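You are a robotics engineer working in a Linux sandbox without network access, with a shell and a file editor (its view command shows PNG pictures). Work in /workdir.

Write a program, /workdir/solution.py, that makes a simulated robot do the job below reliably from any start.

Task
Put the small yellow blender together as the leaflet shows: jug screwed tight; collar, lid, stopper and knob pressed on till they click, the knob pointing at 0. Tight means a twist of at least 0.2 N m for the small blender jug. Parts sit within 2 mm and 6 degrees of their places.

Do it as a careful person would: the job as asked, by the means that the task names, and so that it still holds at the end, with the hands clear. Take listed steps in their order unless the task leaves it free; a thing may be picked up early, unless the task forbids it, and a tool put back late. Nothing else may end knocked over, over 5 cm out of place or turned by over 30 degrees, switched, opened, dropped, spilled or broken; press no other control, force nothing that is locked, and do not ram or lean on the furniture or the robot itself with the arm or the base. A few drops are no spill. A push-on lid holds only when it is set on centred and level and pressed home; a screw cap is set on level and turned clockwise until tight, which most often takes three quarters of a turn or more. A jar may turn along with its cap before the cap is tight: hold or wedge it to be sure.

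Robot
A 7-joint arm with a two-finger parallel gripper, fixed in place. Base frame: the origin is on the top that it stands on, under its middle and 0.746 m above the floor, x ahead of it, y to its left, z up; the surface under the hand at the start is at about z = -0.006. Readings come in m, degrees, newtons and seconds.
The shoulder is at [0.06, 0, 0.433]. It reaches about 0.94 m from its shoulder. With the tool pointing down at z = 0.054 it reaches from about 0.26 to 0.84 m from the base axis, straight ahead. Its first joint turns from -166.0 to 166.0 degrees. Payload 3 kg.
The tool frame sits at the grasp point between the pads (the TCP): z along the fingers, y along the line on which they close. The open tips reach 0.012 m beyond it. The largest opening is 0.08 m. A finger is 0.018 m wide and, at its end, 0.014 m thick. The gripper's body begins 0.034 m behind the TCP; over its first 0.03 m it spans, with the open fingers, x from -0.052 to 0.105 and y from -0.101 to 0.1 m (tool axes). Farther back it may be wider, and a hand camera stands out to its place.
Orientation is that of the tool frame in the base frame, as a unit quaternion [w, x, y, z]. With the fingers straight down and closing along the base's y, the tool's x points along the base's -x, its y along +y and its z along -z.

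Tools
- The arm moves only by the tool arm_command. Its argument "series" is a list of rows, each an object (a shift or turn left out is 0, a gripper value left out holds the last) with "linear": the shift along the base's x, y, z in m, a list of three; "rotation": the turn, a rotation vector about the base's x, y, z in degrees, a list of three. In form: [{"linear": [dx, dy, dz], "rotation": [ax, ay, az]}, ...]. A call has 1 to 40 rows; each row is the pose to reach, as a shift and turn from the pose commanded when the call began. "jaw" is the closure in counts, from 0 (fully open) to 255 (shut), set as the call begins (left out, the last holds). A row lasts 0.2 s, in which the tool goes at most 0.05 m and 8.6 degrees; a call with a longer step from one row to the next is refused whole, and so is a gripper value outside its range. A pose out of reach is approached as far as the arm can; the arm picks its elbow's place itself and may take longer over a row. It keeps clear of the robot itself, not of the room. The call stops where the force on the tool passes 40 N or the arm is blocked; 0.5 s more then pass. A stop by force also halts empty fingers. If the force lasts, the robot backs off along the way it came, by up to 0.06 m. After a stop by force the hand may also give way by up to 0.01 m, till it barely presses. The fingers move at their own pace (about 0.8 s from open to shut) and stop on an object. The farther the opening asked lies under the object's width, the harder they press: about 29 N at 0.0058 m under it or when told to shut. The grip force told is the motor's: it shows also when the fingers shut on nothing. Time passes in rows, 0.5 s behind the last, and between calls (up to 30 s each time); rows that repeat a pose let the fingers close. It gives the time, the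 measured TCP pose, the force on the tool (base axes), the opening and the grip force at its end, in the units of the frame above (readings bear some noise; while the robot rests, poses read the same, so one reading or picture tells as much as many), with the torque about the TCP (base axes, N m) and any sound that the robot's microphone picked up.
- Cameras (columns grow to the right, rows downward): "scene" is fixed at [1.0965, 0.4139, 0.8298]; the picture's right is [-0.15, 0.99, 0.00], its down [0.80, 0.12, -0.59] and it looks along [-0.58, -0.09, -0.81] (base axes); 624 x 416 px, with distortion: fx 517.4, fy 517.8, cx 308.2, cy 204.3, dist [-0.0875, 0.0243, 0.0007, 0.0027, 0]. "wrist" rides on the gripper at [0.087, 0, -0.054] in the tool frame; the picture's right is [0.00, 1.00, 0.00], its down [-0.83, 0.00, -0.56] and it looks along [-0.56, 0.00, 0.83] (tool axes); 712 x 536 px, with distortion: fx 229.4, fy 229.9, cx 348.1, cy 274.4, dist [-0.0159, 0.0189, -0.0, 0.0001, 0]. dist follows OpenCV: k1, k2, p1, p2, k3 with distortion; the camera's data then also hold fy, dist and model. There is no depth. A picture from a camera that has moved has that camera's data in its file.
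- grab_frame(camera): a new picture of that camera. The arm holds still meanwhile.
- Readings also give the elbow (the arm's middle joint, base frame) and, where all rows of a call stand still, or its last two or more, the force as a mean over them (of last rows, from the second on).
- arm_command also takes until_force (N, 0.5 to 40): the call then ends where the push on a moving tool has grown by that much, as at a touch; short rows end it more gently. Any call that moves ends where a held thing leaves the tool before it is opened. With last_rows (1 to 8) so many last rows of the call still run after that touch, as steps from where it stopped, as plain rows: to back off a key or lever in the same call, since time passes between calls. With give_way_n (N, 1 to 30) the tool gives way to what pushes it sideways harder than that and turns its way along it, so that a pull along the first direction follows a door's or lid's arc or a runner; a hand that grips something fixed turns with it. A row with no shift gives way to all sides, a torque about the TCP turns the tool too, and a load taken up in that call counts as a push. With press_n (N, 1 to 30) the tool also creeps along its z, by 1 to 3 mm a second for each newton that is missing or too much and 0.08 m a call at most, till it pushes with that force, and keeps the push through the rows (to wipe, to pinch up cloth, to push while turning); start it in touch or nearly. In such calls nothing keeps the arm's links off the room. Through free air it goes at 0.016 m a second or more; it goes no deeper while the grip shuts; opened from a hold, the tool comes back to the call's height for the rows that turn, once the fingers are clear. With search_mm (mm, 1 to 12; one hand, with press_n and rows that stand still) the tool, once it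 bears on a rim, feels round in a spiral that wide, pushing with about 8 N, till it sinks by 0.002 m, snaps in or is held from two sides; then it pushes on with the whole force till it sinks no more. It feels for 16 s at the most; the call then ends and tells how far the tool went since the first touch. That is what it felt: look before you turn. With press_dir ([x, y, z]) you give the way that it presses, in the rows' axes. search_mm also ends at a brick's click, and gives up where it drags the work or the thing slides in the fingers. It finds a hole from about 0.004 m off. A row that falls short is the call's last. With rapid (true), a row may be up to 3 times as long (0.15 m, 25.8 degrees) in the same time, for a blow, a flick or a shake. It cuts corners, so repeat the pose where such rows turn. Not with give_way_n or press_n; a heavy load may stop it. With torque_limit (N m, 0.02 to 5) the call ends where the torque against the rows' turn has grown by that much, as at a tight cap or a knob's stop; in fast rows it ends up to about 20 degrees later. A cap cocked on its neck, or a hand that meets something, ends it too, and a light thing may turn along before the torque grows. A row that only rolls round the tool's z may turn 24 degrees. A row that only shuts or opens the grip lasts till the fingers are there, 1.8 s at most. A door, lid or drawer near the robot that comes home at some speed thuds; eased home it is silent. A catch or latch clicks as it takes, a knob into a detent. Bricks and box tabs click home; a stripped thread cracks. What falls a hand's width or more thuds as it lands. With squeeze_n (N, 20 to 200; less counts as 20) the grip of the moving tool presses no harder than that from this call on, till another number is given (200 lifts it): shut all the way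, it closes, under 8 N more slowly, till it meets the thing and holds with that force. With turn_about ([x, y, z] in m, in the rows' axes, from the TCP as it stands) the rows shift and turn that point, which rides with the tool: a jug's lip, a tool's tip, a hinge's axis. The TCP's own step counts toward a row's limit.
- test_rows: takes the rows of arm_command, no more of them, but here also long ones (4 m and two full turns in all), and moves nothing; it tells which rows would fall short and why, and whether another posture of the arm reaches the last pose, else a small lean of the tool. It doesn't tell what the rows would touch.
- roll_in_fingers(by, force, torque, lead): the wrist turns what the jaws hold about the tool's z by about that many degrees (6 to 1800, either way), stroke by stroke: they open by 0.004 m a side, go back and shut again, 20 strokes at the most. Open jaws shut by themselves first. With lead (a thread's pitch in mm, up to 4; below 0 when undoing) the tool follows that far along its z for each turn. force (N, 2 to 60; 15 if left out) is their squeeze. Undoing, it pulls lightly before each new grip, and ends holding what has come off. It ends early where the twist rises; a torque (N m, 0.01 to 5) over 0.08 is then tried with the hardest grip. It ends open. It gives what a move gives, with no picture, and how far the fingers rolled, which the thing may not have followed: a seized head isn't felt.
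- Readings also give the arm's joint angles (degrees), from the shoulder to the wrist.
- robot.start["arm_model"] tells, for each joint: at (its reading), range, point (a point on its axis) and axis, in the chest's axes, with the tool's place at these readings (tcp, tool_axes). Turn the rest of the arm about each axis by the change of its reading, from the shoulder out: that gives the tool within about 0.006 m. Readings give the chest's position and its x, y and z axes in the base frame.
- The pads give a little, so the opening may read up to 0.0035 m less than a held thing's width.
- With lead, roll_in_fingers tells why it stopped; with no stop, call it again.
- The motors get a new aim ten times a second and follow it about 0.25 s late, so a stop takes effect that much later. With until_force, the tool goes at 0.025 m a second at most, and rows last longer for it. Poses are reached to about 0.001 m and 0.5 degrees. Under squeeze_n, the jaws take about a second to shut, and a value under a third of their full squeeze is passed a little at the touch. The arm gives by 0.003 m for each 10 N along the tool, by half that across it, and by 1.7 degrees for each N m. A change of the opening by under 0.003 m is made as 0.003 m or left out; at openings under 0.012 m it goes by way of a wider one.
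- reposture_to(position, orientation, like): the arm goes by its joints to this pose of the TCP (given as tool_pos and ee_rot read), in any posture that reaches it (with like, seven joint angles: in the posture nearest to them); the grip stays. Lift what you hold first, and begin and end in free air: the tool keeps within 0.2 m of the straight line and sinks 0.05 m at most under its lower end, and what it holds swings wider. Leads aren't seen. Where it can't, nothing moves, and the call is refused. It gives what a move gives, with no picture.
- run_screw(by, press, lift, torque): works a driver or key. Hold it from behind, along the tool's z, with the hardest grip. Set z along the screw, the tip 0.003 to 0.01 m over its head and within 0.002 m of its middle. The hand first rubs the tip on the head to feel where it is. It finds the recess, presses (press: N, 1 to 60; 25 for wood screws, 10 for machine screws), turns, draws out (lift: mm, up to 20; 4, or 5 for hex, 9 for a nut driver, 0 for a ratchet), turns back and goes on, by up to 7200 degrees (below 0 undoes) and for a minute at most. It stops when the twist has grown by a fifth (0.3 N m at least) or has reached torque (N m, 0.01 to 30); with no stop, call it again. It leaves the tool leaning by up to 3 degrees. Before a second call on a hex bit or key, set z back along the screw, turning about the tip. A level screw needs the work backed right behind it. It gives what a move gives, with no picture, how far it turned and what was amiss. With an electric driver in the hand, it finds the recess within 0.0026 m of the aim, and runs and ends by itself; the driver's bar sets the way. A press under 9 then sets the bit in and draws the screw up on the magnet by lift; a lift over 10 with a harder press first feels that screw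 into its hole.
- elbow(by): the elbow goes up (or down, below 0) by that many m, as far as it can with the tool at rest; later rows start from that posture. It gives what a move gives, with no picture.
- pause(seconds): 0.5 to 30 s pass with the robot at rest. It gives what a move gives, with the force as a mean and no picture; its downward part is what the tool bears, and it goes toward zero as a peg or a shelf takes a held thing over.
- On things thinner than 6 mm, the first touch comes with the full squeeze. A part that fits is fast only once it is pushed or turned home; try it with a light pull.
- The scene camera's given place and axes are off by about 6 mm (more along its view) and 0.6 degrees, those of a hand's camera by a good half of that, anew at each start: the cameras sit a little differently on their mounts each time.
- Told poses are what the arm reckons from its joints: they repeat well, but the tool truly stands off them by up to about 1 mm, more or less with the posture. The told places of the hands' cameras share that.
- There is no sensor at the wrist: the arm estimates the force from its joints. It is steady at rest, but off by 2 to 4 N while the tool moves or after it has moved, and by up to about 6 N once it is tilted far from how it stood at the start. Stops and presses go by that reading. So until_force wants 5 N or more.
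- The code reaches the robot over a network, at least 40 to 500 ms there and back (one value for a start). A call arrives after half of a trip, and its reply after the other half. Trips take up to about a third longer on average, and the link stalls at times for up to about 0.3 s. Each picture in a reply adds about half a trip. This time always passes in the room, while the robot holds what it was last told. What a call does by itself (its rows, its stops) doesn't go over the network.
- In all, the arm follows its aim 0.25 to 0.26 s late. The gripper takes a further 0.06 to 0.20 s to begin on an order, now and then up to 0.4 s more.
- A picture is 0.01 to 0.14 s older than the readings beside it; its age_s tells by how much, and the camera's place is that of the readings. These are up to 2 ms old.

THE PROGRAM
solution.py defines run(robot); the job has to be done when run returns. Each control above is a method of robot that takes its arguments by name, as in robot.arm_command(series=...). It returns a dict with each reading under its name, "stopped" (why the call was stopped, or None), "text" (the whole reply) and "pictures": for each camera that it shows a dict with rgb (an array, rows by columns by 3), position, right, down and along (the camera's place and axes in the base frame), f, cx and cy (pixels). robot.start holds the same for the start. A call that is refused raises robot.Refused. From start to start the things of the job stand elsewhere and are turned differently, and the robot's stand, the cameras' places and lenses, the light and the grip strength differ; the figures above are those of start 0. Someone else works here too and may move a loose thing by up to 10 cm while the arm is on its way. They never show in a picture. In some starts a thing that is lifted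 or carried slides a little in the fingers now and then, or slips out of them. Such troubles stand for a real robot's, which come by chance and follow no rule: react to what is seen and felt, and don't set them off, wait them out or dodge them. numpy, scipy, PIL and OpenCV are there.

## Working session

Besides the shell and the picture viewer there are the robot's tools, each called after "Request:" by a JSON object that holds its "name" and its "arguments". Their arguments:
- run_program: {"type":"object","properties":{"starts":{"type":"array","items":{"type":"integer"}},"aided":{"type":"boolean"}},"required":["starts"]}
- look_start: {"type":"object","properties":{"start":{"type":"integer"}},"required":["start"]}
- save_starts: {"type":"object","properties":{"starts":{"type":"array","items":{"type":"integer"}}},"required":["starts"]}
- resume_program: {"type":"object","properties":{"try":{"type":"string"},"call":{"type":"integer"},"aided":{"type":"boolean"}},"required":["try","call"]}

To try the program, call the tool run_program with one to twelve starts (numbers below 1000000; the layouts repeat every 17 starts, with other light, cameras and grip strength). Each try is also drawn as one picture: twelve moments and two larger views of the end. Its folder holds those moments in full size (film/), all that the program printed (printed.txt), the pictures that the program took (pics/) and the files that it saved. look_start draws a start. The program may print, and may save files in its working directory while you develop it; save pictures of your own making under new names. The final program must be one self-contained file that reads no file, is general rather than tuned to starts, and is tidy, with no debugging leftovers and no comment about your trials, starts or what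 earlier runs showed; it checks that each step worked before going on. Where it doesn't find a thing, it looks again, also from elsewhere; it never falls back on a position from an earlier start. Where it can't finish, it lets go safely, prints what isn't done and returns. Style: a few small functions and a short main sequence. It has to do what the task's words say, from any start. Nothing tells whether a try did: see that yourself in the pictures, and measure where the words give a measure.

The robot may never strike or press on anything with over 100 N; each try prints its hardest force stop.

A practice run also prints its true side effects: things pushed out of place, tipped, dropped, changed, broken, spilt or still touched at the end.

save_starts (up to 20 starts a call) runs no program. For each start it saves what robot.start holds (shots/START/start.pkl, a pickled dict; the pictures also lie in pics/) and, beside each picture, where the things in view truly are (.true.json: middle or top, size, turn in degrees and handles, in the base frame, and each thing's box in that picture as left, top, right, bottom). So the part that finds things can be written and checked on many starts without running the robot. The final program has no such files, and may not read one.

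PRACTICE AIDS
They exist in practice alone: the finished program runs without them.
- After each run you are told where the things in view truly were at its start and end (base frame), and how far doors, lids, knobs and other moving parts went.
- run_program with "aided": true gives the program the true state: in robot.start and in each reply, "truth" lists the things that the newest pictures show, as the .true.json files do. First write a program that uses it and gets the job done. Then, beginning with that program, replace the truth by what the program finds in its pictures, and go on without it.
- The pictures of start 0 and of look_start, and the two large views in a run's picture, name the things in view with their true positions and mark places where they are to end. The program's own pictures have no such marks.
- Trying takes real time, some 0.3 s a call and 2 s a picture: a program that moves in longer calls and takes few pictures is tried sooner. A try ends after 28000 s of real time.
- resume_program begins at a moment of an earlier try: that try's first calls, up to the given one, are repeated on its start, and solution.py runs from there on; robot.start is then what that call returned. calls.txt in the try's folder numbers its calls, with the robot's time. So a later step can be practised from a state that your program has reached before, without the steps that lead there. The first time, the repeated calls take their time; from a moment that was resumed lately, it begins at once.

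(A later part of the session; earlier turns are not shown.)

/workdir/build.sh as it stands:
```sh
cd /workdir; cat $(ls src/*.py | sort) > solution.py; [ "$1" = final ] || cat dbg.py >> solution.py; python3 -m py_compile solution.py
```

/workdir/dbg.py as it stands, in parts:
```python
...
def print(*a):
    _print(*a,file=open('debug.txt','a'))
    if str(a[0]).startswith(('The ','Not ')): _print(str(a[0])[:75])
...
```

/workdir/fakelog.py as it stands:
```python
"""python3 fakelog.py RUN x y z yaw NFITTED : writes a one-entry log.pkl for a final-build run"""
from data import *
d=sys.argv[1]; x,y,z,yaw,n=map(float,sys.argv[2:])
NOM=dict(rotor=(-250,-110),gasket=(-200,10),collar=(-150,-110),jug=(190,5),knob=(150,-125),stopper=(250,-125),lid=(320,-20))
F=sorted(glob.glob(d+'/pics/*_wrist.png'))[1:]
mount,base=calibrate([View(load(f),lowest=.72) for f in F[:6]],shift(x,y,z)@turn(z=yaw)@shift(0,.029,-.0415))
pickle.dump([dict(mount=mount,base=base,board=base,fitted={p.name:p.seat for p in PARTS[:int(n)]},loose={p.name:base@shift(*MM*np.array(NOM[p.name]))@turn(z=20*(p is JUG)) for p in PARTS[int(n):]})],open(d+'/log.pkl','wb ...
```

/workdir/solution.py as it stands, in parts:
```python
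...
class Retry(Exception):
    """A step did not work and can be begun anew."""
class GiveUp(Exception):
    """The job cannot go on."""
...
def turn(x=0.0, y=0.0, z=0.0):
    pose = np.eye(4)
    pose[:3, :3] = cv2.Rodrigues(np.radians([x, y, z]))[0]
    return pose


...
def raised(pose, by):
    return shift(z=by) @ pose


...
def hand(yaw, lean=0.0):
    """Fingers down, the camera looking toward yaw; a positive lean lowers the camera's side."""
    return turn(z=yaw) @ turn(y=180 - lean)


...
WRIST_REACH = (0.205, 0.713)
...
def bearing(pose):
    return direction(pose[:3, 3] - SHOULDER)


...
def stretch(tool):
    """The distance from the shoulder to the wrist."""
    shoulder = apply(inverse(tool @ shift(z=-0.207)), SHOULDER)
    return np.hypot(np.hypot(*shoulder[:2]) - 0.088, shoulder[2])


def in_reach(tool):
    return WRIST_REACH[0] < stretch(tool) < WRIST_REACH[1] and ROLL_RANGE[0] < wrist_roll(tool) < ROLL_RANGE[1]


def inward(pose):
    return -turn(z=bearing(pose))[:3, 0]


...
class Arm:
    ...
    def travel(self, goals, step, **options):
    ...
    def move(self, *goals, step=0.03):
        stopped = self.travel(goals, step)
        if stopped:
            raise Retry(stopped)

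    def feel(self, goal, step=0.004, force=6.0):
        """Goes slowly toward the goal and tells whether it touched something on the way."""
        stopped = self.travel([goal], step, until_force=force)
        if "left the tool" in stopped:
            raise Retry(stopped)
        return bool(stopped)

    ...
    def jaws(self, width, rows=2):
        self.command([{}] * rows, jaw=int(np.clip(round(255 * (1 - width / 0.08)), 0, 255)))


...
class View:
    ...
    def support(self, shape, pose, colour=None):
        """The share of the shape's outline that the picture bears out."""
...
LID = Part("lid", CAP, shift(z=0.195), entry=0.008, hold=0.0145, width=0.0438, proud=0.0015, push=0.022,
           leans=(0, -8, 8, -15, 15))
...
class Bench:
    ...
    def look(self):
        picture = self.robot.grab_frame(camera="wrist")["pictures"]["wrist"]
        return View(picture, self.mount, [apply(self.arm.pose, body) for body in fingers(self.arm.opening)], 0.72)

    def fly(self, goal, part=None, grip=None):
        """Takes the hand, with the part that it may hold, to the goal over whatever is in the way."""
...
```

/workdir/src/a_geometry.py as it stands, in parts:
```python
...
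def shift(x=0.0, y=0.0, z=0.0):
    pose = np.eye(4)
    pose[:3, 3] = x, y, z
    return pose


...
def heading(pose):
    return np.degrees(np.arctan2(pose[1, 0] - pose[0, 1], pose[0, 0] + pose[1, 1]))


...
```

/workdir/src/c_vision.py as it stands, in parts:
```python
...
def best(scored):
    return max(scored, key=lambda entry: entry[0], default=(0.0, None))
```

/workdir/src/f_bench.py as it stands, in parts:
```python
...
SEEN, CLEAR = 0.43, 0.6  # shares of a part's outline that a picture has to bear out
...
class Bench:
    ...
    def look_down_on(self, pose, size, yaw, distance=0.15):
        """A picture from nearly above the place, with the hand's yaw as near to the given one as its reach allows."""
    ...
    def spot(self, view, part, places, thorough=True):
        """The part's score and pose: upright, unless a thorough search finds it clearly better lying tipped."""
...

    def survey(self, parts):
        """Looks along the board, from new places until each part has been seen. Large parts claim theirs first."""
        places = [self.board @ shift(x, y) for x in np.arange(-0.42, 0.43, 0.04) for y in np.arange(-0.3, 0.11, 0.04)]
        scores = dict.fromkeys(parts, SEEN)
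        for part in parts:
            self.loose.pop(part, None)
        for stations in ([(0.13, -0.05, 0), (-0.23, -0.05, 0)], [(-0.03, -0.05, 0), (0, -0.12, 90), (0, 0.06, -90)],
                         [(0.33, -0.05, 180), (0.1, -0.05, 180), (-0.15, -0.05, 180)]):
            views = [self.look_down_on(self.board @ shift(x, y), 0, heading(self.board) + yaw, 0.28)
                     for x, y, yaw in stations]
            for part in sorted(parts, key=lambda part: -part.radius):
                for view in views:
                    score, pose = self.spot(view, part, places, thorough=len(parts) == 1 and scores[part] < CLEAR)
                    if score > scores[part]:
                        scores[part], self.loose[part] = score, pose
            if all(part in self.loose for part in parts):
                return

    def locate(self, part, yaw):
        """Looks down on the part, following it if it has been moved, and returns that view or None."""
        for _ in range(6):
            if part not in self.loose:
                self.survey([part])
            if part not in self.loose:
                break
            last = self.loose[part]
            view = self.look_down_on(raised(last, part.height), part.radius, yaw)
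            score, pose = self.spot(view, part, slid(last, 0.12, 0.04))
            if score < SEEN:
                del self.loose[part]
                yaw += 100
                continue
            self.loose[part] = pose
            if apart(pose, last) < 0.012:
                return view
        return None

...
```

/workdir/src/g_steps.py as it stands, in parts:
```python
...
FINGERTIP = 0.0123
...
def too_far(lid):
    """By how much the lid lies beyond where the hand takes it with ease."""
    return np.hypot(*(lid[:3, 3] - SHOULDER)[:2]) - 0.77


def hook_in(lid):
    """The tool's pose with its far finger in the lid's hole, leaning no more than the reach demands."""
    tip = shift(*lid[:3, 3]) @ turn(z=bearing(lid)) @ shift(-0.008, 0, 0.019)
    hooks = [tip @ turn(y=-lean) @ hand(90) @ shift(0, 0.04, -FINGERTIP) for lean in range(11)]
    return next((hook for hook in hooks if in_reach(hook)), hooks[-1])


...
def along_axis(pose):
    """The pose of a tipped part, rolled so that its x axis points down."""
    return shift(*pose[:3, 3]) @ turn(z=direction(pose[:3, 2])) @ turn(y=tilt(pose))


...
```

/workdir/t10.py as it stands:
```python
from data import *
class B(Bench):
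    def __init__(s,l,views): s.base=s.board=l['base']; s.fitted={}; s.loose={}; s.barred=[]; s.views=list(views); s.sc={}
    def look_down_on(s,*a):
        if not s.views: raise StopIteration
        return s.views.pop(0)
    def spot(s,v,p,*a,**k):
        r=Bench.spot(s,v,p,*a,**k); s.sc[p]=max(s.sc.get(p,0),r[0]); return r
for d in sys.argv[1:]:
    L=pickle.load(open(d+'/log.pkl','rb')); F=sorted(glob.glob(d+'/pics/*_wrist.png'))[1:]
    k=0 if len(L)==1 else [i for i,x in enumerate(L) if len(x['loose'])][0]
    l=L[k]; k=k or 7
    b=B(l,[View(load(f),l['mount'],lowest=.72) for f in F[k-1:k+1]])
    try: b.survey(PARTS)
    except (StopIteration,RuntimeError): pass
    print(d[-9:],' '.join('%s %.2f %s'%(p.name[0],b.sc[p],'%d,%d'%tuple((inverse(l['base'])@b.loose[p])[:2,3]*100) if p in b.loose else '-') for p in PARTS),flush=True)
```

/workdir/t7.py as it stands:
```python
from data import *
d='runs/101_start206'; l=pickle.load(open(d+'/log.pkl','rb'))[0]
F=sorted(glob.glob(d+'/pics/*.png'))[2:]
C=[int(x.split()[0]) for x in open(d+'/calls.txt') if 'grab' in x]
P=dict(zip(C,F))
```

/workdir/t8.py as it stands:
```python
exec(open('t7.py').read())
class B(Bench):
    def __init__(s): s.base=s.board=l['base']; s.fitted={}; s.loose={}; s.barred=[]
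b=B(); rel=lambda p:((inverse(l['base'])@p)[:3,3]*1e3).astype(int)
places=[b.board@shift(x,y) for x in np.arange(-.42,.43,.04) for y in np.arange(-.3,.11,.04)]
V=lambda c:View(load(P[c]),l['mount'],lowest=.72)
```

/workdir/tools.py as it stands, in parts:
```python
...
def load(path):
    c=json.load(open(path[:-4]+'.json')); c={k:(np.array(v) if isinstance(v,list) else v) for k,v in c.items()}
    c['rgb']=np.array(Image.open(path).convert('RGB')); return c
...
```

```bash
cd /workdir && python - <<'EOF'
import re
s=open('src/f_bench.py').read()
a=s.index('    def survey('); b=s.index('    def locate(')
s=s[:a]+'''    def survey(self, parts):
        """Looks along the board, from new places until each part has been seen. Large parts claim theirs first."""
        places = [self.board @ shift(x, y) for x in np.arange(-0.42, 0.43, 0.04) for y in np.arange(-0.3, 0.11, 0.04)]
        found = dict.fromkeys(parts, (0.0, None))
        for part in parts:
            self.loose.pop(part, None)
        for least, stations in ((CLEAR, [(0.13, -0.05, 0), (-0.23, -0.05, 0)]),
                                (SEEN, [(-0.03, -0.05, 0), (0, -0.12, 90), (0, 0.06, -90)]),
                                (SEEN, [(0.33, -0.05, 180), (0.1, -0.05, 180), (-0.15, -0.05, 180)])):
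            views = [self.look_down_on(self.board @ shift(x, y), 0, heading(self.board) + yaw, 0.28)
                     for x, y, yaw in stations]
            for part in sorted(parts, key=lambda part: -part.radius):
                for view in views:
                    thorough = len(parts) == 1 and found[part][0] < CLEAR
                    found[part] = best([found[part], self.spot(view, part, places, thorough)])
                if found[part][0] > least:
                    self.loose[part] = found[part][1]
            if all(part in self.loose for part in parts):
                return

'''+s[b:]
open('src/f_bench.py','w').write(s)
EOF
grep -n -A3 '^def best' src/*.py; python t10.py runs/101_start206; grep -n '^def \|^class ' src/g_steps.py | tr '\n' ' '; awk '/^def hook_in/,/^def pick/' src/g_steps.py | head -75
```

```text
src/c_vision.py:221:def best(scored):
src/c_vision.py-222-    return max(scored, key=lambda entry: entry[0], default=(0.0, None))
src/c_vision.py-223-
src/c_vision.py-224-
_start206 c 0.72 -15,-10 r 0.44 - g 0.99 -20,1 j 0.85 18,0 l 0.95 31,-2 s 0.87 24,-12 k 0.87 14,-12
7:def grip_on(part, yaw, lean, side): 14:def grips_on(part, leans=None): 20:def strain(bench, tool, points, obstacles, lift, liked_yaw): 33:def plan(bench, part): 57:def too_far(lid): 62:def hook_in(lid): 69:def draw_lid_nearer(bench): 87:def along_axis(pose): 92:def across(part, pose, floor, flip, lean): 102:def handholds(part, pose, floor): 118:def ease(bench, obstacles, tool, points): 126:def ways_aside(bench, part, takings, width, places): 139:def ways_to_lay_anew(bench, part, width): 153:def upright_over(tool): 158:def set_aside(bench, part): 185:def look_at_seat(bench, part, side=0): 196:def check_seated(bench, part): 209:def find_on_base(bench, part): 225:def choose_grip(bench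, part): 241:def pick_up(bench, part): 264:def reach_down(bench, tool): 273:def take_hold(arm, part): 281:def holds(arm, part): 285:def grip_as_seen(bench, part, grip): 293:def lower(arm, part, tool, search): 303:def set_on(bench, part, grip, seat): 316:def let_go(arm, part): 321:def put_back(bench, part, grip): 332:def carrying(bench, part, grip): 346:def bring(bench, part): 355:def press_on_top(bench, part): 369:def grip_at(bench, part, tool): 380:def lift_and_press(bench, part, yaw): 391:def press_home(bench, part): 404:def settle_gasket(bench): 418:def jug_on_base(bench): 434:def spread_in_jug(bench, jug): 446:def turn_jug(bench): 466:def screw_tight(bench): 483:def point_and_press(bench): 503:def fit(bench, part): 528:def withdraw(bench): 540:def run(robot): def hook_in(lid):
    """The tool's pose with its far finger in the lid's hole, leaning no more than the reach demands."""
    tip = shift(*lid[:3, 3]) @ turn(z=bearing(lid)) @ shift(-0.008, 0, 0.019)
    hooks = [tip @ turn(y=-lean) @ hand(90) @ shift(0, 0.04, -FINGERTIP) for lean in range(11)]
    return next((hook for hook in hooks if in_reach(hook)), hooks[-1])


def draw_lid_nearer(bench):
    """Hooks one finger into the lid's hole and slides it toward the robot."""
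    arm, lid = bench.arm, bench.loose[LID]
    way = max(too_far(lid), 0.03)
    lids = [shift(*length * inward(lid)) @ lid for length in [*np.linspace(0, way + 0.005, 8), way]]
    hooks = [hook_in(pose) for pose in lids]
    if stretch(hooks[0]) > WRIST_REACH[1] + 0.015:
        raise GiveUp("the lid lies out of reach")
    arm.jaws(0.08)
    bench.fly(raised(hooks[0], 0.035))
    if bench.look().support(LID.shape[:1], lid) < 0.1:
        raise Retry("it has been moved")
    if arm.feel(hooks[0], 0.002) or arm.travel(hooks[1:-1], 0.004, until_force=12):
        raise Retry("the finger met something")
    arm.move(hooks[-1], raised(hooks[-1], 0.035), step=0.01)
    bench.loose[LID] = lids[-1]


def along_axis(pose):
    """The pose of a tipped part, rolled so that its x axis points down."""
    return shift(*pose[:3, 3]) @ turn(z=direction(pose[:3, 2])) @ turn(y=tilt(pose))


def across(part, pose, floor, flip, lean):
    """Poses of the tool that close across a tipped part: on the jug's taper, or else at the part's waist."""
    if part is JUG:
        grip = turn(y=90 - lean) @ turn(z=flip) @ shift(z=lean / 2000 - 0.011)
        return [along_axis(pose) @ shift(z=0.031) @ turn(z=roll) @ grip for roll in (0, -18, 18, -35, 35)]
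    x, y, z = apply(pose, [0, 0, part.waist])
    yaws = [direction(pose[:3, 2])] if tilt(pose) < 170 else direction(pose[:3, 0]) + np.arange(45, 360, 90)
    return [shift(x, y, max(z, floor + 0.0135)) @ hand(yaw + flip, lean) @ shift(z=-0.004) for yaw in yaws]


def handholds(part, pose, floor):
    """Ways to take the part and turn it toward upright: the tool's pose before and after, and the grip."""
    if tilt(pose) < 30:
        tools = [drawn_in(pose @ grip) for grip in grips_on(part, Part.leans)
                 if stretch(pose @ grip) < WRIST_REACH[1] + part.width / 3]
        return [(tool, tool, inverse(pose) @ tool) for tool in tools]
    if part is JUG:
        top_of_mouth = shift(-JUG.wall, 0, JUG.hold + 0.01)
        hanging = along_axis(pose) @ top_of_mouth @ turn(y=-25) @ inverse(top_of_mouth)
        return [(hanging @ grip, grip, grip) for grip in (grip_on(JUG, 90, 0, 1), grip_on(JUG, -90, 0, -1))]
    start, end = 23 - min(tilt(pose), 68), 23
    pairs = [pair for flip, leans in ((0, (start, end)), (180, (end, start)))
             for pair in zip(*[across(part, pose, floor, flip, lean) for lean in leans])]
    return [(taking, turned, inverse(pose) @ taking) for taking, turned in pairs]


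def ease(bench, obstacles, tool, points):
    """How well the arm takes a pose that may lean far."""
    wrist_room = min(obstacles.clearance(apply(tool, [[0, 0, -0.2]])), 0.2)
    outward, sideways, _ = tool[:3, 2] @ turn(z=bearing(tool))[:3, :3]
    return (40 * wrist_room - 12 * np.hypot(max(outward, 0), sideways) - 10 * max(stretch(tool), 0.55)
            - strain(bench, tool, points, obstacles, 0.05, bearing(tool) + 45))


def ways_aside(bench, part, takings, width, places):
    """Possible ways with their ease: the tool's poses to take the part and put it down, the grip and the opening."""
    obstacles, points, ways = bench.obstacles(but=part), hand_points(width), []
    for taking, turned, grip in takings:
        load = apply(inverse(grip), part.bulk[0])
        laden = np.vstack([load, points])
        centred = shift(*-apply(turned, load).mean(0)[:2], -apply(turned, laden)[:, 2].min()) @ turned
        if np.isfinite(first := ease(bench, obstacles, taking, points)):
            settings = [place @ turn(z=spin) @ centred for place in places for spin in range(0, 360, 30)]
            ways += [(first + ease(bench, obstacles, tool, laden), (taking, tool, grip, width)) for tool in settings]
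    return [way for way in ways if np.isfinite(way[0])]
```

```bash
cd /workdir && awk '/    def travel/,/    def jaws/' src/b_arm.py | head -70; sed -n 57,60p src/g_steps.py; sed -n 225,239p src/g_steps.py; grep -n 'WRIST_REACH' src/*.py | cut -c1-160; grep -n 'until_force\|grab' runs/101_start201/calls.txt | tail -22 | cut -c1-70; cat mkresume.py
```

```text
    def travel(self, goals, step, **options):
        path = [drawn_in(p) for a, b in zip([self.aim, *goals], goals) for p in between(a, b, step)]
        while path:
            path = between(self.aim, path[0], 0.04) + path[1:]
            count = min([i for i, p in enumerate(path) if angle_between(self.aim, p) > 170] + [39])
            stopped = self.follow(path[:count], **options)
            if stopped:
                return stopped
            path = path[count:]
        return ""

    def move(self, *goals, step=0.03):
        stopped = self.travel(goals, step)
        if stopped:
            raise Retry(stopped)

    def feel(self, goal, step=0.004, force=6.0):
        """Goes slowly toward the goal and tells whether it touched something on the way."""
        stopped = self.travel([goal], step, until_force=force)
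        if "left the tool" in stopped:
            raise Retry(stopped)
        return bool(stopped)

    def press(self, force, aside=(0.0, 0.0), **options):
        self.command([{"linear": [*aside, 0]}] * 5, press_n=force, press_dir=plumb(self.pose).tolist(), **options)

    def press_till_click(self, free_force):
        """Presses down harder and harder, giving way to side forces, and tells whether a catch took."""
        for force in (7, 11, 15, 20, 25, 30, 30):
            if not self.clicked:
                side = (self.force - free_force)[:2]
                self.press(force, 0.25 * MM * side * (np.linalg.norm(side) > 1.5))
        if not self.clicked:
            self.travel([shift(*0.002 * plumb(self.aim)) @ self.aim], 0.0005)
        self.travel([self.pose], 0.002)
        return self.clicked

    def jaws(self, width, rows=2):
def too_far(lid):
    """By how much the lid lies beyond where the hand takes it with ease."""
    return np.hypot(*(lid[:3, 3] - SHOULDER)[:2]) - 0.77

def choose_grip(bench, part):
    """Finds the part and a way to take it. One that lies tipped or out of reach is first put right."""
    yaw = heading(bench.board)
    if part in bench.loose and (choice := plan(bench, part)):
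        yaw = heading(bench.loose[part] @ choice[0] @ hand(0))
    for _ in range(8):
        view = bench.locate(part, yaw) or find_on_base(bench, part)
        if choice := plan(bench, part):
            return view, *choice
        if part is LID and too_far(bench.loose[LID]) > 0:
            draw_lid_nearer(bench)
        else:
            set_aside(bench, part)
    raise GiveUp(f"the {part.name} cannot be taken as it lies")

src/b_arm.py:5:WRIST_REACH = (0.205, 0.713)
src/b_arm.py:27:    return WRIST_REACH[0] < stretch(tool) < WRIST_REACH[1] and ROLL_RANGE[0] < wrist_roll(tool) < ROLL_RANGE[1]
src/b_arm.py:35:    return shift(*1.15 * max(stretch(tool) - WRIST_REACH[1], 0) * inward(tool)) @ tool
src/g_steps.py:75:    if stretch(hooks[0]) > WRIST_REACH[1] + 0.015:
src/g_steps.py:106:                 if stretch(pose @ grip) < WRIST_REACH[1] + part.width / 3]
117:117 298.5 s grab_frame
120:120 311.3 s grab_frame
127:127 328.0 s grab_frame
134:134 345.9 s grab_frame
146:146 386.2 s grab_frame
168:168 432.1 s grab_frame
170:170 437.1 s grab_frame
173:173 445.6 s grab_frame
176:176 452.6 s grab_frame
179:179 459.3 s grab_frame
181:181 462.9 s grab_frame
184:184 469.2 s grab_frame
188:188 479.9 s grab_frame
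191:191 486.2 s grab_frame
195:195 497.1 s grab_frame
198:198 503.4 s grab_frame
202:202 514.3 s grab_frame
205:205 520.5 s grab_frame
209:209 531.1 s grab_frame
212:212 537.4 s grab_frame
216:216 548.2 s grab_frame
219:219 554.5 s grab_frame
import sys,pickle
l=pickle.load(open(sys.argv[1]+'/log.pkl','rb'))[int(sys.argv[2])]
f=lambda a:'np.array(%r)'%a.round(7).tolist()
d=lambda x:'{'+','.join('%s:%s'%(k.upper(),f(v)) for k,v in x.items())+'}'
open('solution.py','a').write(f'''
def _fb(b):
    b.mount={f(l['mount'])}; b.base={f(l['base'])}; b.board={f(l['board'])}; b.loose={d(l['loose'])}; b.fitted={d(l['fitted'])}
    b.arm.catches=D["s"]={sys.argv[3]}; D["p"]=0; b.arm.free_moves=0
    b.cleared=[b.under(b.board@shift(k*x,k*y)) for k in (1,1.2) for x,y in ((-.149,-.112),(.19,.005))[:1+(len(b.fitted)>2)]]
    PARTS[:]=[p for p in PARTS if p not in b.fitted or p.name in {sys.argv[4:]!r}]
    def once(parts): del b.survey
    b.survey=once
Bench.find_base=_fb
''')
```

```bash
cd /workdir && python - <<'EOF'
s=open('src/g_steps.py').read()
a=s.index('def hook_in('); b=s.index('def along_axis(')
s=s[:a]+'''def finger_on(lid, in_hole):
    """The tool's pose with its far finger in the lid's hole or on its rim, leaning no more than the reach demands."""
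    back, height, leans = (0.008, 0.019, range(11)) if in_hole else (0.0185, 0.0235, range(15))
    tip = shift(*lid[:3, 3]) @ turn(z=bearing(lid)) @ shift(-back, 0, height)
    tools = [tip @ turn(y=-lean) @ hand(90) @ shift(0, 0.04, -FINGERTIP) for lean in leans]
    return next((tool for tool in tools if in_reach(tool)), tools[-1])


def draw_lid_nearer(bench):
    """Slides the lid toward the robot with one finger, hooked into its hole if that is within reach."""
    arm, lid = bench.arm, bench.loose[LID]
    in_hole = stretch(finger_on(lid, True)) < WRIST_REACH[1] + 0.002
    way = max(too_far(lid), 0.03) if in_hole else 0.05
    lids = [shift(*length * inward(lid)) @ lid for length in [*np.linspace(0, way + 0.005, 8), way]]
    tools = [finger_on(pose, in_hole) for pose in lids]
    if stretch(tools[0]) > WRIST_REACH[1] + 0.01:
        raise GiveUp("the lid lies out of reach")
    arm.jaws(0.08)
    bench.fly(raised(tools[0], 0.035))
    if bench.look().support(LID.shape[:1], lid) < 0.1:
        raise Retry("it has been moved")
    if (arm.feel(tools[0], 0.002) and in_hole) or arm.travel(tools[1:-1], 0.004, until_force=12):
        raise Retry("the finger met something")
    arm.move(tools[-1], raised(tools[-1], 0.035), step=0.01)
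    bench.loose[LID] = lids[-1]


'''+s[b:]
open('src/g_steps.py','w').write(s)
EOF
python fakelog.py runs/101_start201 0.535 0.230 0.042 33 4; sed -n 164,176p runs/101_start201/calls.txt | cut -c1-60; bash build.sh; python mkresume.py runs/101_start201 0 1; echo 'PARTS[:]=[LID]' >> solution.py
```

```text
164 423.4 s arm_command
165 425.1 s arm_command
166 426.9 s arm_command
167 431.8 s arm_command
168 432.1 s grab_frame
169 436.8 s arm_command
170 437.1 s grab_frame
171 443.2 s arm_command
172 445.2 s arm_command
173 445.6 s grab_frame
174 447.8 s arm_command
175 452.3 s arm_command
176 452.6 s grab_frame
```

Request:
{"name": "resume_program", "arguments": {"try": "101_start201", "call": 166}}

```text
start 201: the program ran to its end; ended at 591 s after 70 calls; force stops 0; side effects: none; picture: runs/102_start201/film.png
truly, at the start (base frame, m): yellow motor base middle [0.535, 0.23, 0.042], turned 33.0 degrees; steel rotor middle [0.369, 0.026, 0.019], turned 33.0 degrees; rubber gasket middle [0.346, 0.153, 0.009], turned 33.0 degrees; screw collar middle [0.453, 0.08, 0.015], turned 45.0 degrees; small blender jug middle [0.663, 0.346, 0.058], turned 53.0 degrees; small jug lid middle [0.798, 0.412, 0.013], turned 33.0 degrees; white stopper middle [0.796, 0.286, 0.012], turned 33.0 degrees; speed knob middle [0.713, 0.231, 0.009], turned 83.0 degrees; small blender leaflet middle [0.371, 0.479, 0.123], turned 34.0 degrees; blue drying board middle [0.546, 0.212, 0.0], turned 33.0 degrees
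truly, at the end (base frame, m): yellow motor base middle [0.534, 0.23, 0.042], turned 33.0 degrees; steel rotor middle [0.519, 0.254, 0.092], turned 38.0 degrees; rubber gasket middle [0.519, 0.253, 0.086], turned 32.0 degrees; screw collar middle [0.519, 0.254, 0.087], turned 31.0 degrees; small blender jug middle [0.501, 0.243, 0.146], turned 33.0 degrees; small jug lid middle [0.519, 0.254, 0.208], turned 33.0 degrees; white stopper middle [0.789, 0.264, 0.012], turned 63.0 degrees; speed knob middle [0.713, 0.231, 0.009], turned 83.0 degrees; blue drying board middle [0.546, 0.212, 0.0], turned 33.0 degrees; small blender leaflet middle [0.371, 0.479, 0.123], turned 34.0 degrees
The lid: it has been moved
catches 2 pops 0
```

```bash
cd /workdir && bash build.sh final && awk 'length>120' solution.py | wc -l && cp solution.py final_v6.py && python -m pyflakes solution.py 2>&1 | head; wc -l solution.py; tail -50 solution.py
```

```text
0
python3.13: No module named pyflakes
1452 solution.py


def fit(bench, part):
    arm = bench.arm
    arm.clicked = False
    for _ in range(7):
        try:
            if part is KNOB:
                look_at_seat(bench, part)
            if part not in bench.fitted:
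                bring(bench, part)
            if part is GASKET:
                settle_gasket(bench)
            elif part is JUG:
                screw_tight(bench)
            elif part is KNOB:
                point_and_press(bench)
            elif part.push is not None:
                press_home(bench, part)
            check_seated(bench, part)
            return
        except Retry as trouble:
            print(f"The {part.name}: {trouble}")
            arm.travel([raised(arm.aim, 0.04)], 0.02)
    raise GiveUp(f"the {part.name} would not go on")


def withdraw(bench):
    """Sets down what the hand may still hold and takes the hand clear."""
    arm = bench.arm
    with suppress(Retry):
        if arm.gripping:
            arm.feel(at_height(arm.aim, bench.board[2, 3]))
            arm.jaws(arm.opening + 0.014)
    with suppress(Retry):
        arm.move(at_height(arm.aim, max(arm.aim[2, 3], 0.34)))
        arm.jaws(0.08)


def run(robot):
    bench, left = Bench(robot), list(PARTS)
    try:
        bench.find_base()
        bench.survey(PARTS)
        for part in PARTS:
            fit(bench, part)
            left.remove(part)
    except Exception as trouble:
        print(f"Not done: {', '.join(part.name for part in left)} ({trouble})")
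    withdraw(bench)
```

Request:
{"name": "run_program", "arguments": {"starts": [206,201,207,208,209,210,211,212,213,214,215,216]}}

```text
start 206: the program ran to its end; ended at 787 s after 301 calls; force stops 0; side effects: none; picture: runs/103_start206/film.png
truly, at the start (base frame, m): yellow motor base middle [0.545, 0.206, 0.045], turned 31.0 degrees; steel rotor middle [0.373, 0.008, 0.023], turned 31.0 degrees; rubber gasket middle [0.354, 0.136, 0.013], turned 31.0 degrees; screw collar middle [0.458, 0.059, 0.019], turned 43.0 degrees; small blender jug middle [0.678, 0.317, 0.061], turned 51.0 degrees; small jug lid middle [0.815, 0.378, 0.017], turned 31.0 degrees; white stopper middle [0.809, 0.252, 0.015], turned 31.0 degrees; speed knob middle [0.723, 0.201, 0.012], turned 81.0 degrees; blue drying board middle [0.556, 0.188, 0.003], turned 31.0 degrees; small blender leaflet middle [0.455, 0.517, 0.126], turned 44.0 degrees
truly, at the end (base frame, m): yellow motor base middle [0.544, 0.205, 0.045], turned 30.0 degrees; steel rotor middle [0.529, 0.231, 0.096], turned 30.0 degrees; rubber gasket middle [0.53, 0.23, 0.09], turned 30.0 degrees; screw collar middle [0.529, 0.23, 0.091], turned 28.0 degrees; small blender jug middle [0.512, 0.22, 0.149], turned 30.0 degrees; small jug lid middle [0.529, 0.23, 0.212], turned 28.0 degrees; white stopper middle [0.529, 0.23, 0.228], turned 32.0 degrees; speed knob middle [0.574, 0.153, 0.053], turned 31.0 degrees; blue drying board middle [0.556, 0.188, 0.003], turned 31.0 degrees
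The gasket: the hand met something

start 201: the program ran to its end; ended at 639 s after 266 calls; force stops 0; side effects: none; picture: runs/103_start201/film.png
truly, at the start (base frame, m): yellow motor base middle [0.535, 0.23, 0.042], turned 33.0 degrees; steel rotor middle [0.369, 0.026, 0.019], turned 33.0 degrees; rubber gasket middle [0.346, 0.153, 0.009], turned 33.0 degrees; screw collar middle [0.453, 0.08, 0.015], turned 45.0 degrees; small blender jug middle [0.663, 0.346, 0.058], turned 53.0 degrees; small jug lid middle [0.798, 0.412, 0.013], turned 33.0 degrees; white stopper middle [0.796, 0.286, 0.012], turned 33.0 degrees; speed knob middle [0.713, 0.231, 0.009], turned 83.0 degrees; small blender leaflet middle [0.371, 0.479, 0.123], turned 34.0 degrees; blue drying board middle [0.546, 0.212, 0.0], turned 33.0 degrees
truly, at the end (base frame, m): yellow motor base middle [0.534, 0.229, 0.042], turned 32.0 degrees; steel rotor middle [0.518, 0.253, 0.092], turned 32.0 degrees; rubber gasket middle [0.519, 0.253, 0.086], turned 31.0 degrees; screw collar middle [0.518, 0.253, 0.087], turned 30.0 degrees; small blender jug middle [0.501, 0.243, 0.146], turned 31.0 degrees; small jug lid middle [0.518, 0.253, 0.208], turned 37.0 degrees; white stopper middle [0.518, 0.253, 0.224], turned 35.0 degrees; speed knob middle [0.565, 0.178, 0.049], turned 30.0 degrees; blue drying board middle [0.546, 0.212, 0.0], turned 33.0 degrees

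start 207: the program ran to its end; ended at 546 s after 268 calls; force stops 0; side effects: none; picture: runs/103_start207/film.png
truly, at the start (base frame, m): yellow motor base middle [0.478, 0.31, 0.048], turned 40.0 degrees; steel rotor middle [0.339, 0.087, 0.025], turned 40.0 degrees; rubber gasket middle [0.3, 0.211, 0.015], turned 40.0 degrees; screw collar middle [0.415, 0.151, 0.021], turned 52.0 degrees; small blender jug middle [0.591, 0.441, 0.064], turned 60.0 degrees; small jug lid middle [0.717, 0.523, 0.019], turned 40.0 degrees; white stopper middle [0.731, 0.398, 0.018], turned 40.0 degrees; speed knob middle [0.654, 0.333, 0.015], turned 90.0 degrees; small blender leaflet middle [0.264, 0.499, 0.129], turned 35.0 degrees
truly, at the end (base frame, m): yellow motor base middle [0.476, 0.308, 0.048], turned 38.0 degrees; steel rotor middle [0.459, 0.331, 0.098], turned 30.0 degrees; rubber gasket middle [0.459, 0.33, 0.092], turned 34.0 degrees; screw collar middle [0.459, 0.331, 0.093], turned 37.0 degrees; small blender jug middle [0.442, 0.319, 0.151], turned 38.0 degrees; small jug lid middle [0.459, 0.331, 0.214], turned 37.0 degrees; white stopper middle [0.459, 0.331, 0.23], turned 49.0 degrees; speed knob middle [0.513, 0.26, 0.055], turned 39.0 degrees; blue drying board middle [0.491, 0.294, 0.006], turned 40.0 degrees; small blender leaflet middle [0.264, 0.499, 0.129], turned 35.0 degrees
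The stopper: stopped in row 6: the held thing left the tool; the commanded pose is now the measured one

start 208: the program ran to its end; ended at 533 s after 259 calls; force stops 0; side effects: none; picture: runs/103_start208/film.png
truly, at the start (base frame, m): yellow motor base middle [0.46, 0.324, 0.044], turned 42.0 degrees; steel rotor middle [0.33, 0.095, 0.022], turned 42.0 degrees; rubber gasket middle [0.286, 0.218, 0.011], turned 42.0 degrees; screw collar middle [0.404, 0.163, 0.018], turned 54.0 degrees; small blender jug middle [0.567, 0.459, 0.06], turned 62.0 degrees; small jug lid middle [0.69, 0.547, 0.016], turned 42.0 degrees; white stopper middle [0.709, 0.422, 0.014], turned 42.0 degrees; speed knob middle [0.635, 0.354, 0.011], turned 92.0 degrees; small blender leaflet middle [0.178, 0.491, 0.125], turned 25.0 degrees; blue drying board middle [0.474, 0.308, 0.002], turned 42.0 degrees
truly, at the end (base frame, m): yellow motor base middle [0.46, 0.323, 0.044], turned 41.0 degrees; steel rotor middle [0.439, 0.345, 0.095], turned 38.0 degrees; rubber gasket middle [0.44, 0.344, 0.088], turned 40.0 degrees; screw collar middle [0.44, 0.344, 0.09], turned 41.0 degrees; small blender jug middle [0.425, 0.331, 0.148], turned 42.0 degrees; small jug lid middle [0.44, 0.344, 0.211], turned 41.0 degrees; white stopper middle [0.44, 0.344, 0.226], turned 39.0 degrees; speed knob middle [0.499, 0.278, 0.052], turned 39.0 degrees; blue drying board middle [0.474, 0.308, 0.002], turned 42.0 degrees

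start 209: the program ran to its end; ended at 605 s after 203 calls; force stops 0; side effects: none; picture: runs/103_start209/film.png
truly, at the start (base frame, m): yellow motor base middle [0.436, 0.35, 0.048], turned 46.0 degrees; steel rotor middle [0.32, 0.114, 0.026], turned 46.0 degrees; rubber gasket middle [0.269, 0.234, 0.015], turned 46.0 degrees; screw collar middle [0.39, 0.186, 0.022], turned 58.0 degrees; small blender jug middle [0.535, 0.492, 0.064], turned 66.0 degrees; small jug lid middle [0.652, 0.587, 0.02], turned 46.0 degrees; white stopper middle [0.678, 0.463, 0.018], turned 46.0 degrees; speed knob middle [0.609, 0.392, 0.015], turned 96.0 degrees; blue drying board middle [0.451, 0.336, 0.006], turned 46.0 degrees
truly, at the end (base frame, m): yellow motor base middle [0.436, 0.35, 0.048], turned 46.0 degrees; steel rotor middle [0.32, 0.114, 0.026], turned 46.0 degrees; rubber gasket middle [0.269, 0.234, 0.015], turned 46.0 degrees; small blender jug middle [0.535, 0.492, 0.064], turned 66.0 degrees; small jug lid middle [0.652, 0.587, 0.02], turned 46.0 degrees; white stopper middle [0.678, 0.463, 0.018], turned 46.0 degrees; speed knob middle [0.609, 0.392, 0.015], turned 96.0 degrees; blue drying board middle [0.451, 0.336, 0.006], turned 46.0 degrees
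The rotor: it has been moved
The rotor: the fingers did not get it
The rotor: it has been moved
The rotor: the hand met something
The rotor: it has been moved
The rotor: the hand met something
The rotor: the hand met something
Not done: rotor, gasket, jug, lid, stopper, knob (the rotor would not go on)

start 210: the program ran to its end; ended at 527 s after 244 calls; force stops 0; side effects: none; picture: runs/103_start210/film.png
truly, at the start (base frame, m): yellow motor base middle [0.53, 0.189, 0.042], turned 30.0 degrees; steel rotor middle [0.354, -0.007, 0.019], turned 30.0 degrees; rubber gasket middle [0.337, 0.122, 0.009], turned 30.0 degrees; screw collar middle [0.441, 0.044, 0.015], turned 42.0 degrees; small blender jug middle [0.664, 0.298, 0.058], turned 50.0 degrees; small jug lid middle [0.802, 0.358, 0.013], turned 30.0 degrees; white stopper middle [0.794, 0.232, 0.012], turned 30.0 degrees; speed knob middle [0.708, 0.181, 0.009], turned 80.0 degrees; small blender leaflet middle [0.395, 0.418, 0.123], turned 26.0 degrees; blue drying board middle [0.54, 0.171, 0.0], turned 30.0 degrees
truly, at the end (base frame, m): yellow motor base middle [0.529, 0.188, 0.042], turned 29.0 degrees; steel rotor middle [0.515, 0.213, 0.092], turned 27.0 degrees; rubber gasket middle [0.515, 0.213, 0.086], turned 25.0 degrees; screw collar middle [0.514, 0.213, 0.087], turned 27.0 degrees; small blender jug middle [0.496, 0.203, 0.146], turned 29.0 degrees; small jug lid middle [0.514, 0.213, 0.208], turned 28.0 degrees; white stopper middle [0.514, 0.213, 0.224], turned 39.0 degrees; speed knob middle [0.558, 0.135, 0.049], turned 30.0 degrees; blue drying board middle [0.54, 0.171, 0.0], turned 30.0 degrees; small blender leaflet middle [0.395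, 0.418, 0.123], turned 26.0 degrees

start 211: the program ran to its end; ended at 519 s after 252 calls; force stops 0; side effects: none; picture: runs/103_start211/film.png
truly, at the start (base frame, m): yellow motor base middle [0.44, -0.34, 0.043], turned -31.0 degrees; steel rotor middle [0.184, -0.283, 0.02], turned -31.0 degrees; rubber gasket middle [0.288, -0.205, 0.01], turned -31.0 degrees; screw collar middle [0.27, -0.334, 0.016], turned -19.0 degrees; small blender jug middle [0.601, -0.404, 0.059], turned -11.0 degrees; small jug lid middle [0.72, -0.496, 0.014], turned -31.0 degrees; white stopper middle [0.607, -0.55, 0.013], turned -31.0 degrees; speed knob middle [0.521, -0.499, 0.01], turned 19.0 degrees; blue drying board middle [0.43, -0.358, 0.001], turned -31.0 degrees; small blender leaflet middle [0.557, -0.075, 0.124], turned -43.0 degrees
truly, at the end (base frame, m): yellow motor base middle [0.44, -0.34, 0.043], turned -32.0 degrees; steel rotor middle [0.455, -0.316, 0.093], turned -33.0 degrees; rubber gasket middle [0.455, -0.317, 0.087], turned -34.0 degrees; screw collar middle [0.455, -0.316, 0.088], turned -33.0 degrees; small blender jug middle [0.437, -0.305, 0.147], turned -31.0 degrees; small jug lid middle [0.455, -0.316, 0.209], turned -29.0 degrees; white stopper middle [0.455, -0.316, 0.225], turned -32.0 degrees; speed knob middle [0.408, -0.391, 0.05], turned -31.0 degrees; blue drying board middle [0.43, -0.358, 0.001], turned -31.0 degrees

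start 212: the program ran to its end; ended at 521 s after 250 calls; force stops 0; side effects: none; picture: runs/103_start212/film.png
truly, at the start (base frame, m): yellow motor base middle [0.433, 0.366, 0.05], turned 49.0 degrees; steel rotor middle [0.329, 0.125, 0.027], turned 49.0 degrees; rubber gasket middle [0.272, 0.242, 0.017], turned 49.0 degrees; screw collar middle [0.395, 0.2, 0.023], turned 61.0 degrees; small blender jug middle [0.525, 0.512, 0.066], turned 69.0 degrees; small jug lid middle [0.637, 0.612, 0.021], turned 49.0 degrees; white stopper middle [0.67, 0.491, 0.02], turned 49.0 degrees; speed knob middle [0.604, 0.415, 0.017], turned 99.0 degrees; blue drying board middle [0.449, 0.352, 0.008], turned 49.0 degrees
truly, at the end (base frame, m): yellow motor base middle [0.432, 0.364, 0.05], turned 47.0 degrees; steel rotor middle [0.411, 0.384, 0.1], turned 49.0 degrees; rubber gasket middle [0.411, 0.384, 0.094], turned 50.0 degrees; screw collar middle [0.411, 0.384, 0.095], turned 45.0 degrees; small blender jug middle [0.397, 0.369, 0.154], turned 47.0 degrees; small jug lid middle [0.411, 0.384, 0.216], turned 53.0 degrees; white stopper middle [0.411, 0.384, 0.232], turned 42.0 degrees; speed knob middle [0.475, 0.323, 0.057], turned 47.0 degrees; blue drying board middle [0.449, 0.352, 0.008], turned 49.0 degrees

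start 213: the program ran to its end; ended at 603 s after 286 calls; force stops 0; side effects: none; picture: runs/103_start213/film.png
truly, at the start (base frame, m): yellow motor base middle [0.417, 0.386, 0.051], turned 53.0 degrees; steel rotor middle [0.329, 0.138, 0.028], turned 53.0 degrees; rubber gasket middle [0.264, 0.251, 0.018], turned 53.0 degrees; screw collar middle [0.39, 0.218, 0.024], turned 65.0 degrees; small blender jug middle [0.499, 0.538, 0.067], turned 73.0 degrees; small jug lid middle [0.604, 0.646, 0.022], turned 53.0 degrees; white stopper middle [0.645, 0.526, 0.021], turned 53.0 degrees; speed knob middle [0.584, 0.447, 0.018], turned 103.0 degrees; blue drying board middle [0.433, 0.373, 0.009], turned 53.0 degrees; small blender leaflet middle [0.215, 0.583, 0.132], turned 57.0 degrees
truly, at the end (base frame, m): yellow motor base middle [0.415, 0.385, 0.051], turned 51.0 degrees; steel rotor middle [0.393, 0.403, 0.101], turned 41.0 degrees; rubber gasket middle [0.394, 0.403, 0.095], turned 44.0 degrees; screw collar middle [0.393, 0.404, 0.096], turned 49.0 degrees; small blender jug middle [0.379, 0.388, 0.154], turned 50.0 degrees; small jug lid middle [0.393, 0.404, 0.217], turned 73.0 degrees; white stopper middle [0.393, 0.404, 0.233], turned 156.0 degrees; speed knob middle [0.462, 0.348, 0.058], turned 51.0 degrees; blue drying board middle [0.433, 0.373, 0.009], turned 53.0 degrees; small blender leaflet middle [0.215, 0.583, 0.132], turned 57.0 degrees
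The lid: stopped in row 12: the held thing left the tool; the commanded pose is now the measured one
The stopper: stopped in row 21: the held thing left the tool; the commanded pose is now the measured one

start 214: the program ran to its end; ended at 666 s after 260 calls; force stops 0; side effects: none; picture: runs/103_start214/film.png
truly, at the start (base frame, m): yellow motor base middle [0.497, 0.294, 0.05], turned 39.0 degrees; steel rotor middle [0.353, 0.074, 0.027], turned 39.0 degrees; rubber gasket middle [0.317, 0.199, 0.017], turned 39.0 degrees; screw collar middle [0.431, 0.137, 0.023], turned 51.0 degrees; small blender jug middle [0.613, 0.422, 0.066], turned 59.0 degrees; small jug lid middle [0.741, 0.502, 0.021], turned 39.0 degrees; white stopper middle [0.752, 0.376, 0.02], turned 39.0 degrees; speed knob middle [0.674, 0.313, 0.017], turned 89.0 degrees; small blender leaflet middle [0.314, 0.535, 0.131], turned 46.0 degrees
truly, at the end (base frame, m): yellow motor base middle [0.497, 0.294, 0.05], turned 39.0 degrees; steel rotor middle [0.479, 0.317, 0.1], turned 32.0 degrees; rubber gasket middle [0.48, 0.317, 0.094], turned 7.0 degrees; screw collar middle [0.48, 0.316, 0.095], turned 37.0 degrees; small blender jug middle [0.464, 0.303, 0.153], turned 39.0 degrees; small jug lid middle [0.48, 0.316, 0.216], turned 35.0 degrees; white stopper middle [0.48, 0.316, 0.232], turned 34.0 degrees; speed knob middle [0.535, 0.247, 0.057], turned 38.0 degrees; blue drying board middle [0.511, 0.278, 0.008], turned 39.0 degrees

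start 215: the program ran to its end; ended at 553 s after 267 calls; force stops 0; side effects: none; picture: runs/103_start215/film.png
truly, at the start (base frame, m): yellow motor base middle [0.532, 0.242, 0.049], turned 29.0 degrees; steel rotor middle [0.354, 0.048, 0.026], turned 29.0 degrees; rubber gasket middle [0.339, 0.177, 0.016], turned 29.0 degrees; screw collar middle [0.441, 0.097, 0.022], turned 41.0 degrees; small blender jug middle [0.668, 0.349, 0.065], turned 49.0 degrees; small jug lid middle [0.807, 0.406, 0.02], turned 29.0 degrees; white stopper middle [0.797, 0.281, 0.019], turned 29.0 degrees; speed knob middle [0.71, 0.232, 0.016], turned 79.0 degrees; small blender leaflet middle [0.382, 0.466, 0.13], turned 32.0 degrees
truly, at the end (base frame, m): yellow motor base middle [0.532, 0.241, 0.049], turned 28.0 degrees; steel rotor middle [0.518, 0.267, 0.099], turned 29.0 degrees; rubber gasket middle [0.518, 0.267, 0.093], turned 27.0 degrees; screw collar middle [0.518, 0.268, 0.094], turned 29.0 degrees; small blender jug middle [0.5, 0.257, 0.152], turned 30.0 degrees; small jug lid middle [0.518, 0.268, 0.215], turned 34.0 degrees; white stopper middle [0.518, 0.268, 0.231], turned 29.0 degrees; speed knob middle [0.56, 0.188, 0.056], turned 29.0 degrees; blue drying board middle [0.543, 0.223, 0.007], turned 29.0 degrees; small blender leaflet middle [0.382, 0.466, 0.13], turned 32.0 degrees
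The lid: stopped in row 3: the held thing left the tool; the commanded pose is now the measured one

start 216: the program ran to its end; ended at 791 s after 365 calls; force stops 0; side effects: none; picture: runs/103_start216/film.png
truly, at the start (base frame, m): yellow motor base middle [0.42, 0.381, 0.043], turned 50.0 degrees; steel rotor middle [0.321, 0.137, 0.02], turned 50.0 degrees; rubber gasket middle [0.261, 0.253, 0.01], turned 50.0 degrees; screw collar middle [0.385, 0.214, 0.016], turned 62.0 degrees; small blender jug middle [0.509, 0.529, 0.059], turned 70.0 degrees; small jug lid middle [0.619, 0.632, 0.014], turned 50.0 degrees; white stopper middle [0.654, 0.51, 0.013], turned 50.0 degrees; speed knob middle [0.59, 0.434, 0.01], turned 100.0 degrees; small blender leaflet middle [0.214, 0.594, 0.124], turned 54.0 degrees; blue drying board middle [0.436, 0.367, 0.001], turned 50.0 degrees
truly, at the end (base frame, m): yellow motor base middle [0.419, 0.38, 0.043], turned 48.0 degrees; steel rotor middle [0.397, 0.4, 0.093], turned 49.0 degrees; rubber gasket middle [0.397, 0.4, 0.087], turned -96.0 degrees; screw collar middle [0.397, 0.4, 0.088], turned 46.0 degrees; small blender jug middle [0.38, 0.389, 0.147], turned 32.0 degrees; small jug lid middle [0.397, 0.4, 0.209], turned 55.0 degrees; white stopper middle [0.397, 0.4, 0.225], turned 31.0 degrees; speed knob middle [0.464, 0.34, 0.05], turned 48.0 degrees; blue drying board middle [0.436, 0.367, 0.001], turned 50.0 degrees
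The gasket: stopped in row 7: the held thing left the tool; the commanded pose is now the measured one
The stopper: it did not go into its seat
```

```bash
cd /workdir && python fakelog.py runs/103_start209 0.436 0.35 0.048 46 1; sed -i "s#runs/101_start206#runs/103_start209#" t7.py; cat > t9.py <<'EOF'
exec(open('t8.py').read())
for c in C:
    if 'wrist' in P[c]: v=V(c); print(c,rel(v.frame),end='; ')
ims=[cv2.resize(load(P[c])['rgb'][:440,106:606],(375,330),interpolation=cv2.INTER_AREA) for c in C[7:23]]
for im,c in zip(ims,C[7:]): cv2.putText(im,str(c),(5,20),0,.7,(255,0,0),2)
cv2.imwrite('m.png',np.vstack([np.hstack(ims[i:i+4]) for i in range(0,16,4)])[...,::-1])
EOF
python t9.py
```

```text
4 [  2 -36 293]; 6 [  0   6 248]; 8 [  0 -53 240]; 10 [-70   0 176]; 13 [ 52  13 207]; 16 [ -5  17 218]; 18 [ -52 -131  276]; 20 [-52 228 276]; 22 [-52  28 276]; 24 [-118   -1  276]; 27 [ 58   2 276]; 30 [-142  -86  176]; 33 [-137  -24  122]; 40 [-79  30 183]; 56 [ -2  23 228]; 58 [-260  -99  173]; 60 [ -51 -131  276]; 62 [-52 227 276]; 64 [-273 -114  172]; 66 [ -52 -131  276]; 68 [-52 228 276]; 70 [-257 -125  173]; 72 [ -52 -131  276]; 74 [-52 228 276]; 76 [-251  -94  173]; 78 [ -53 -131  275]; 80 [-53 229 276]; 82 [-270  -98  172]; 85 [-251  -22  119]; 88 [-250  -92  173]; 90 [ -52 -131  276]; 92 [-53 228 276]; 94 [-273 -115  172]; 96 [ -52 -131  276]; 98 [-53 228 277]; 101 [-258 -126  172]; 103 [-256 -110  197]; 105 [ -52 -131  276]; 107 [-52 228 276]; 109 [-253  -93  172]; 111 [ -52 -130  276]; 113 [-53 229 276]; 115 [-269  -98  172]; 117 [ -3  19 236]; 120 [ -2  87 230]; 128 [ -52 -131  277]; 130 [-52 228 276]; 132 [-261  -93  172]; 134 [-256  -90  197]; 136 [-250  -93  173]; 138 [-256  -94  197]; 140 [ -52 -131  276]; 142 [-53 228 276]; 144 [-273 -113  172]; 146 [ -52 -131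  276]; 148 [-52 228 276]; 150 [-257 -125  173]; 152 [ -2  19 236]; 155 [ -2  87 230]; 158 [ -3  17 284]; 160 [   0 -116  207]; 162 [ -52 -132  276]; 164 [-52 228 276]; 166 [-273 -114  172]; 168 [ -52 -132  276]; 170 [-52 227 276]; 172 [-258 -125  172]; 175 [-251  -24  118]; 180 [-260 -100  173]; 183 [-306  -45  119]; 186 [-260  -97  173]; 189 [-308  -47  119]; 195 [-262 -109  174]; 198 [-334 -107  119]; 
```

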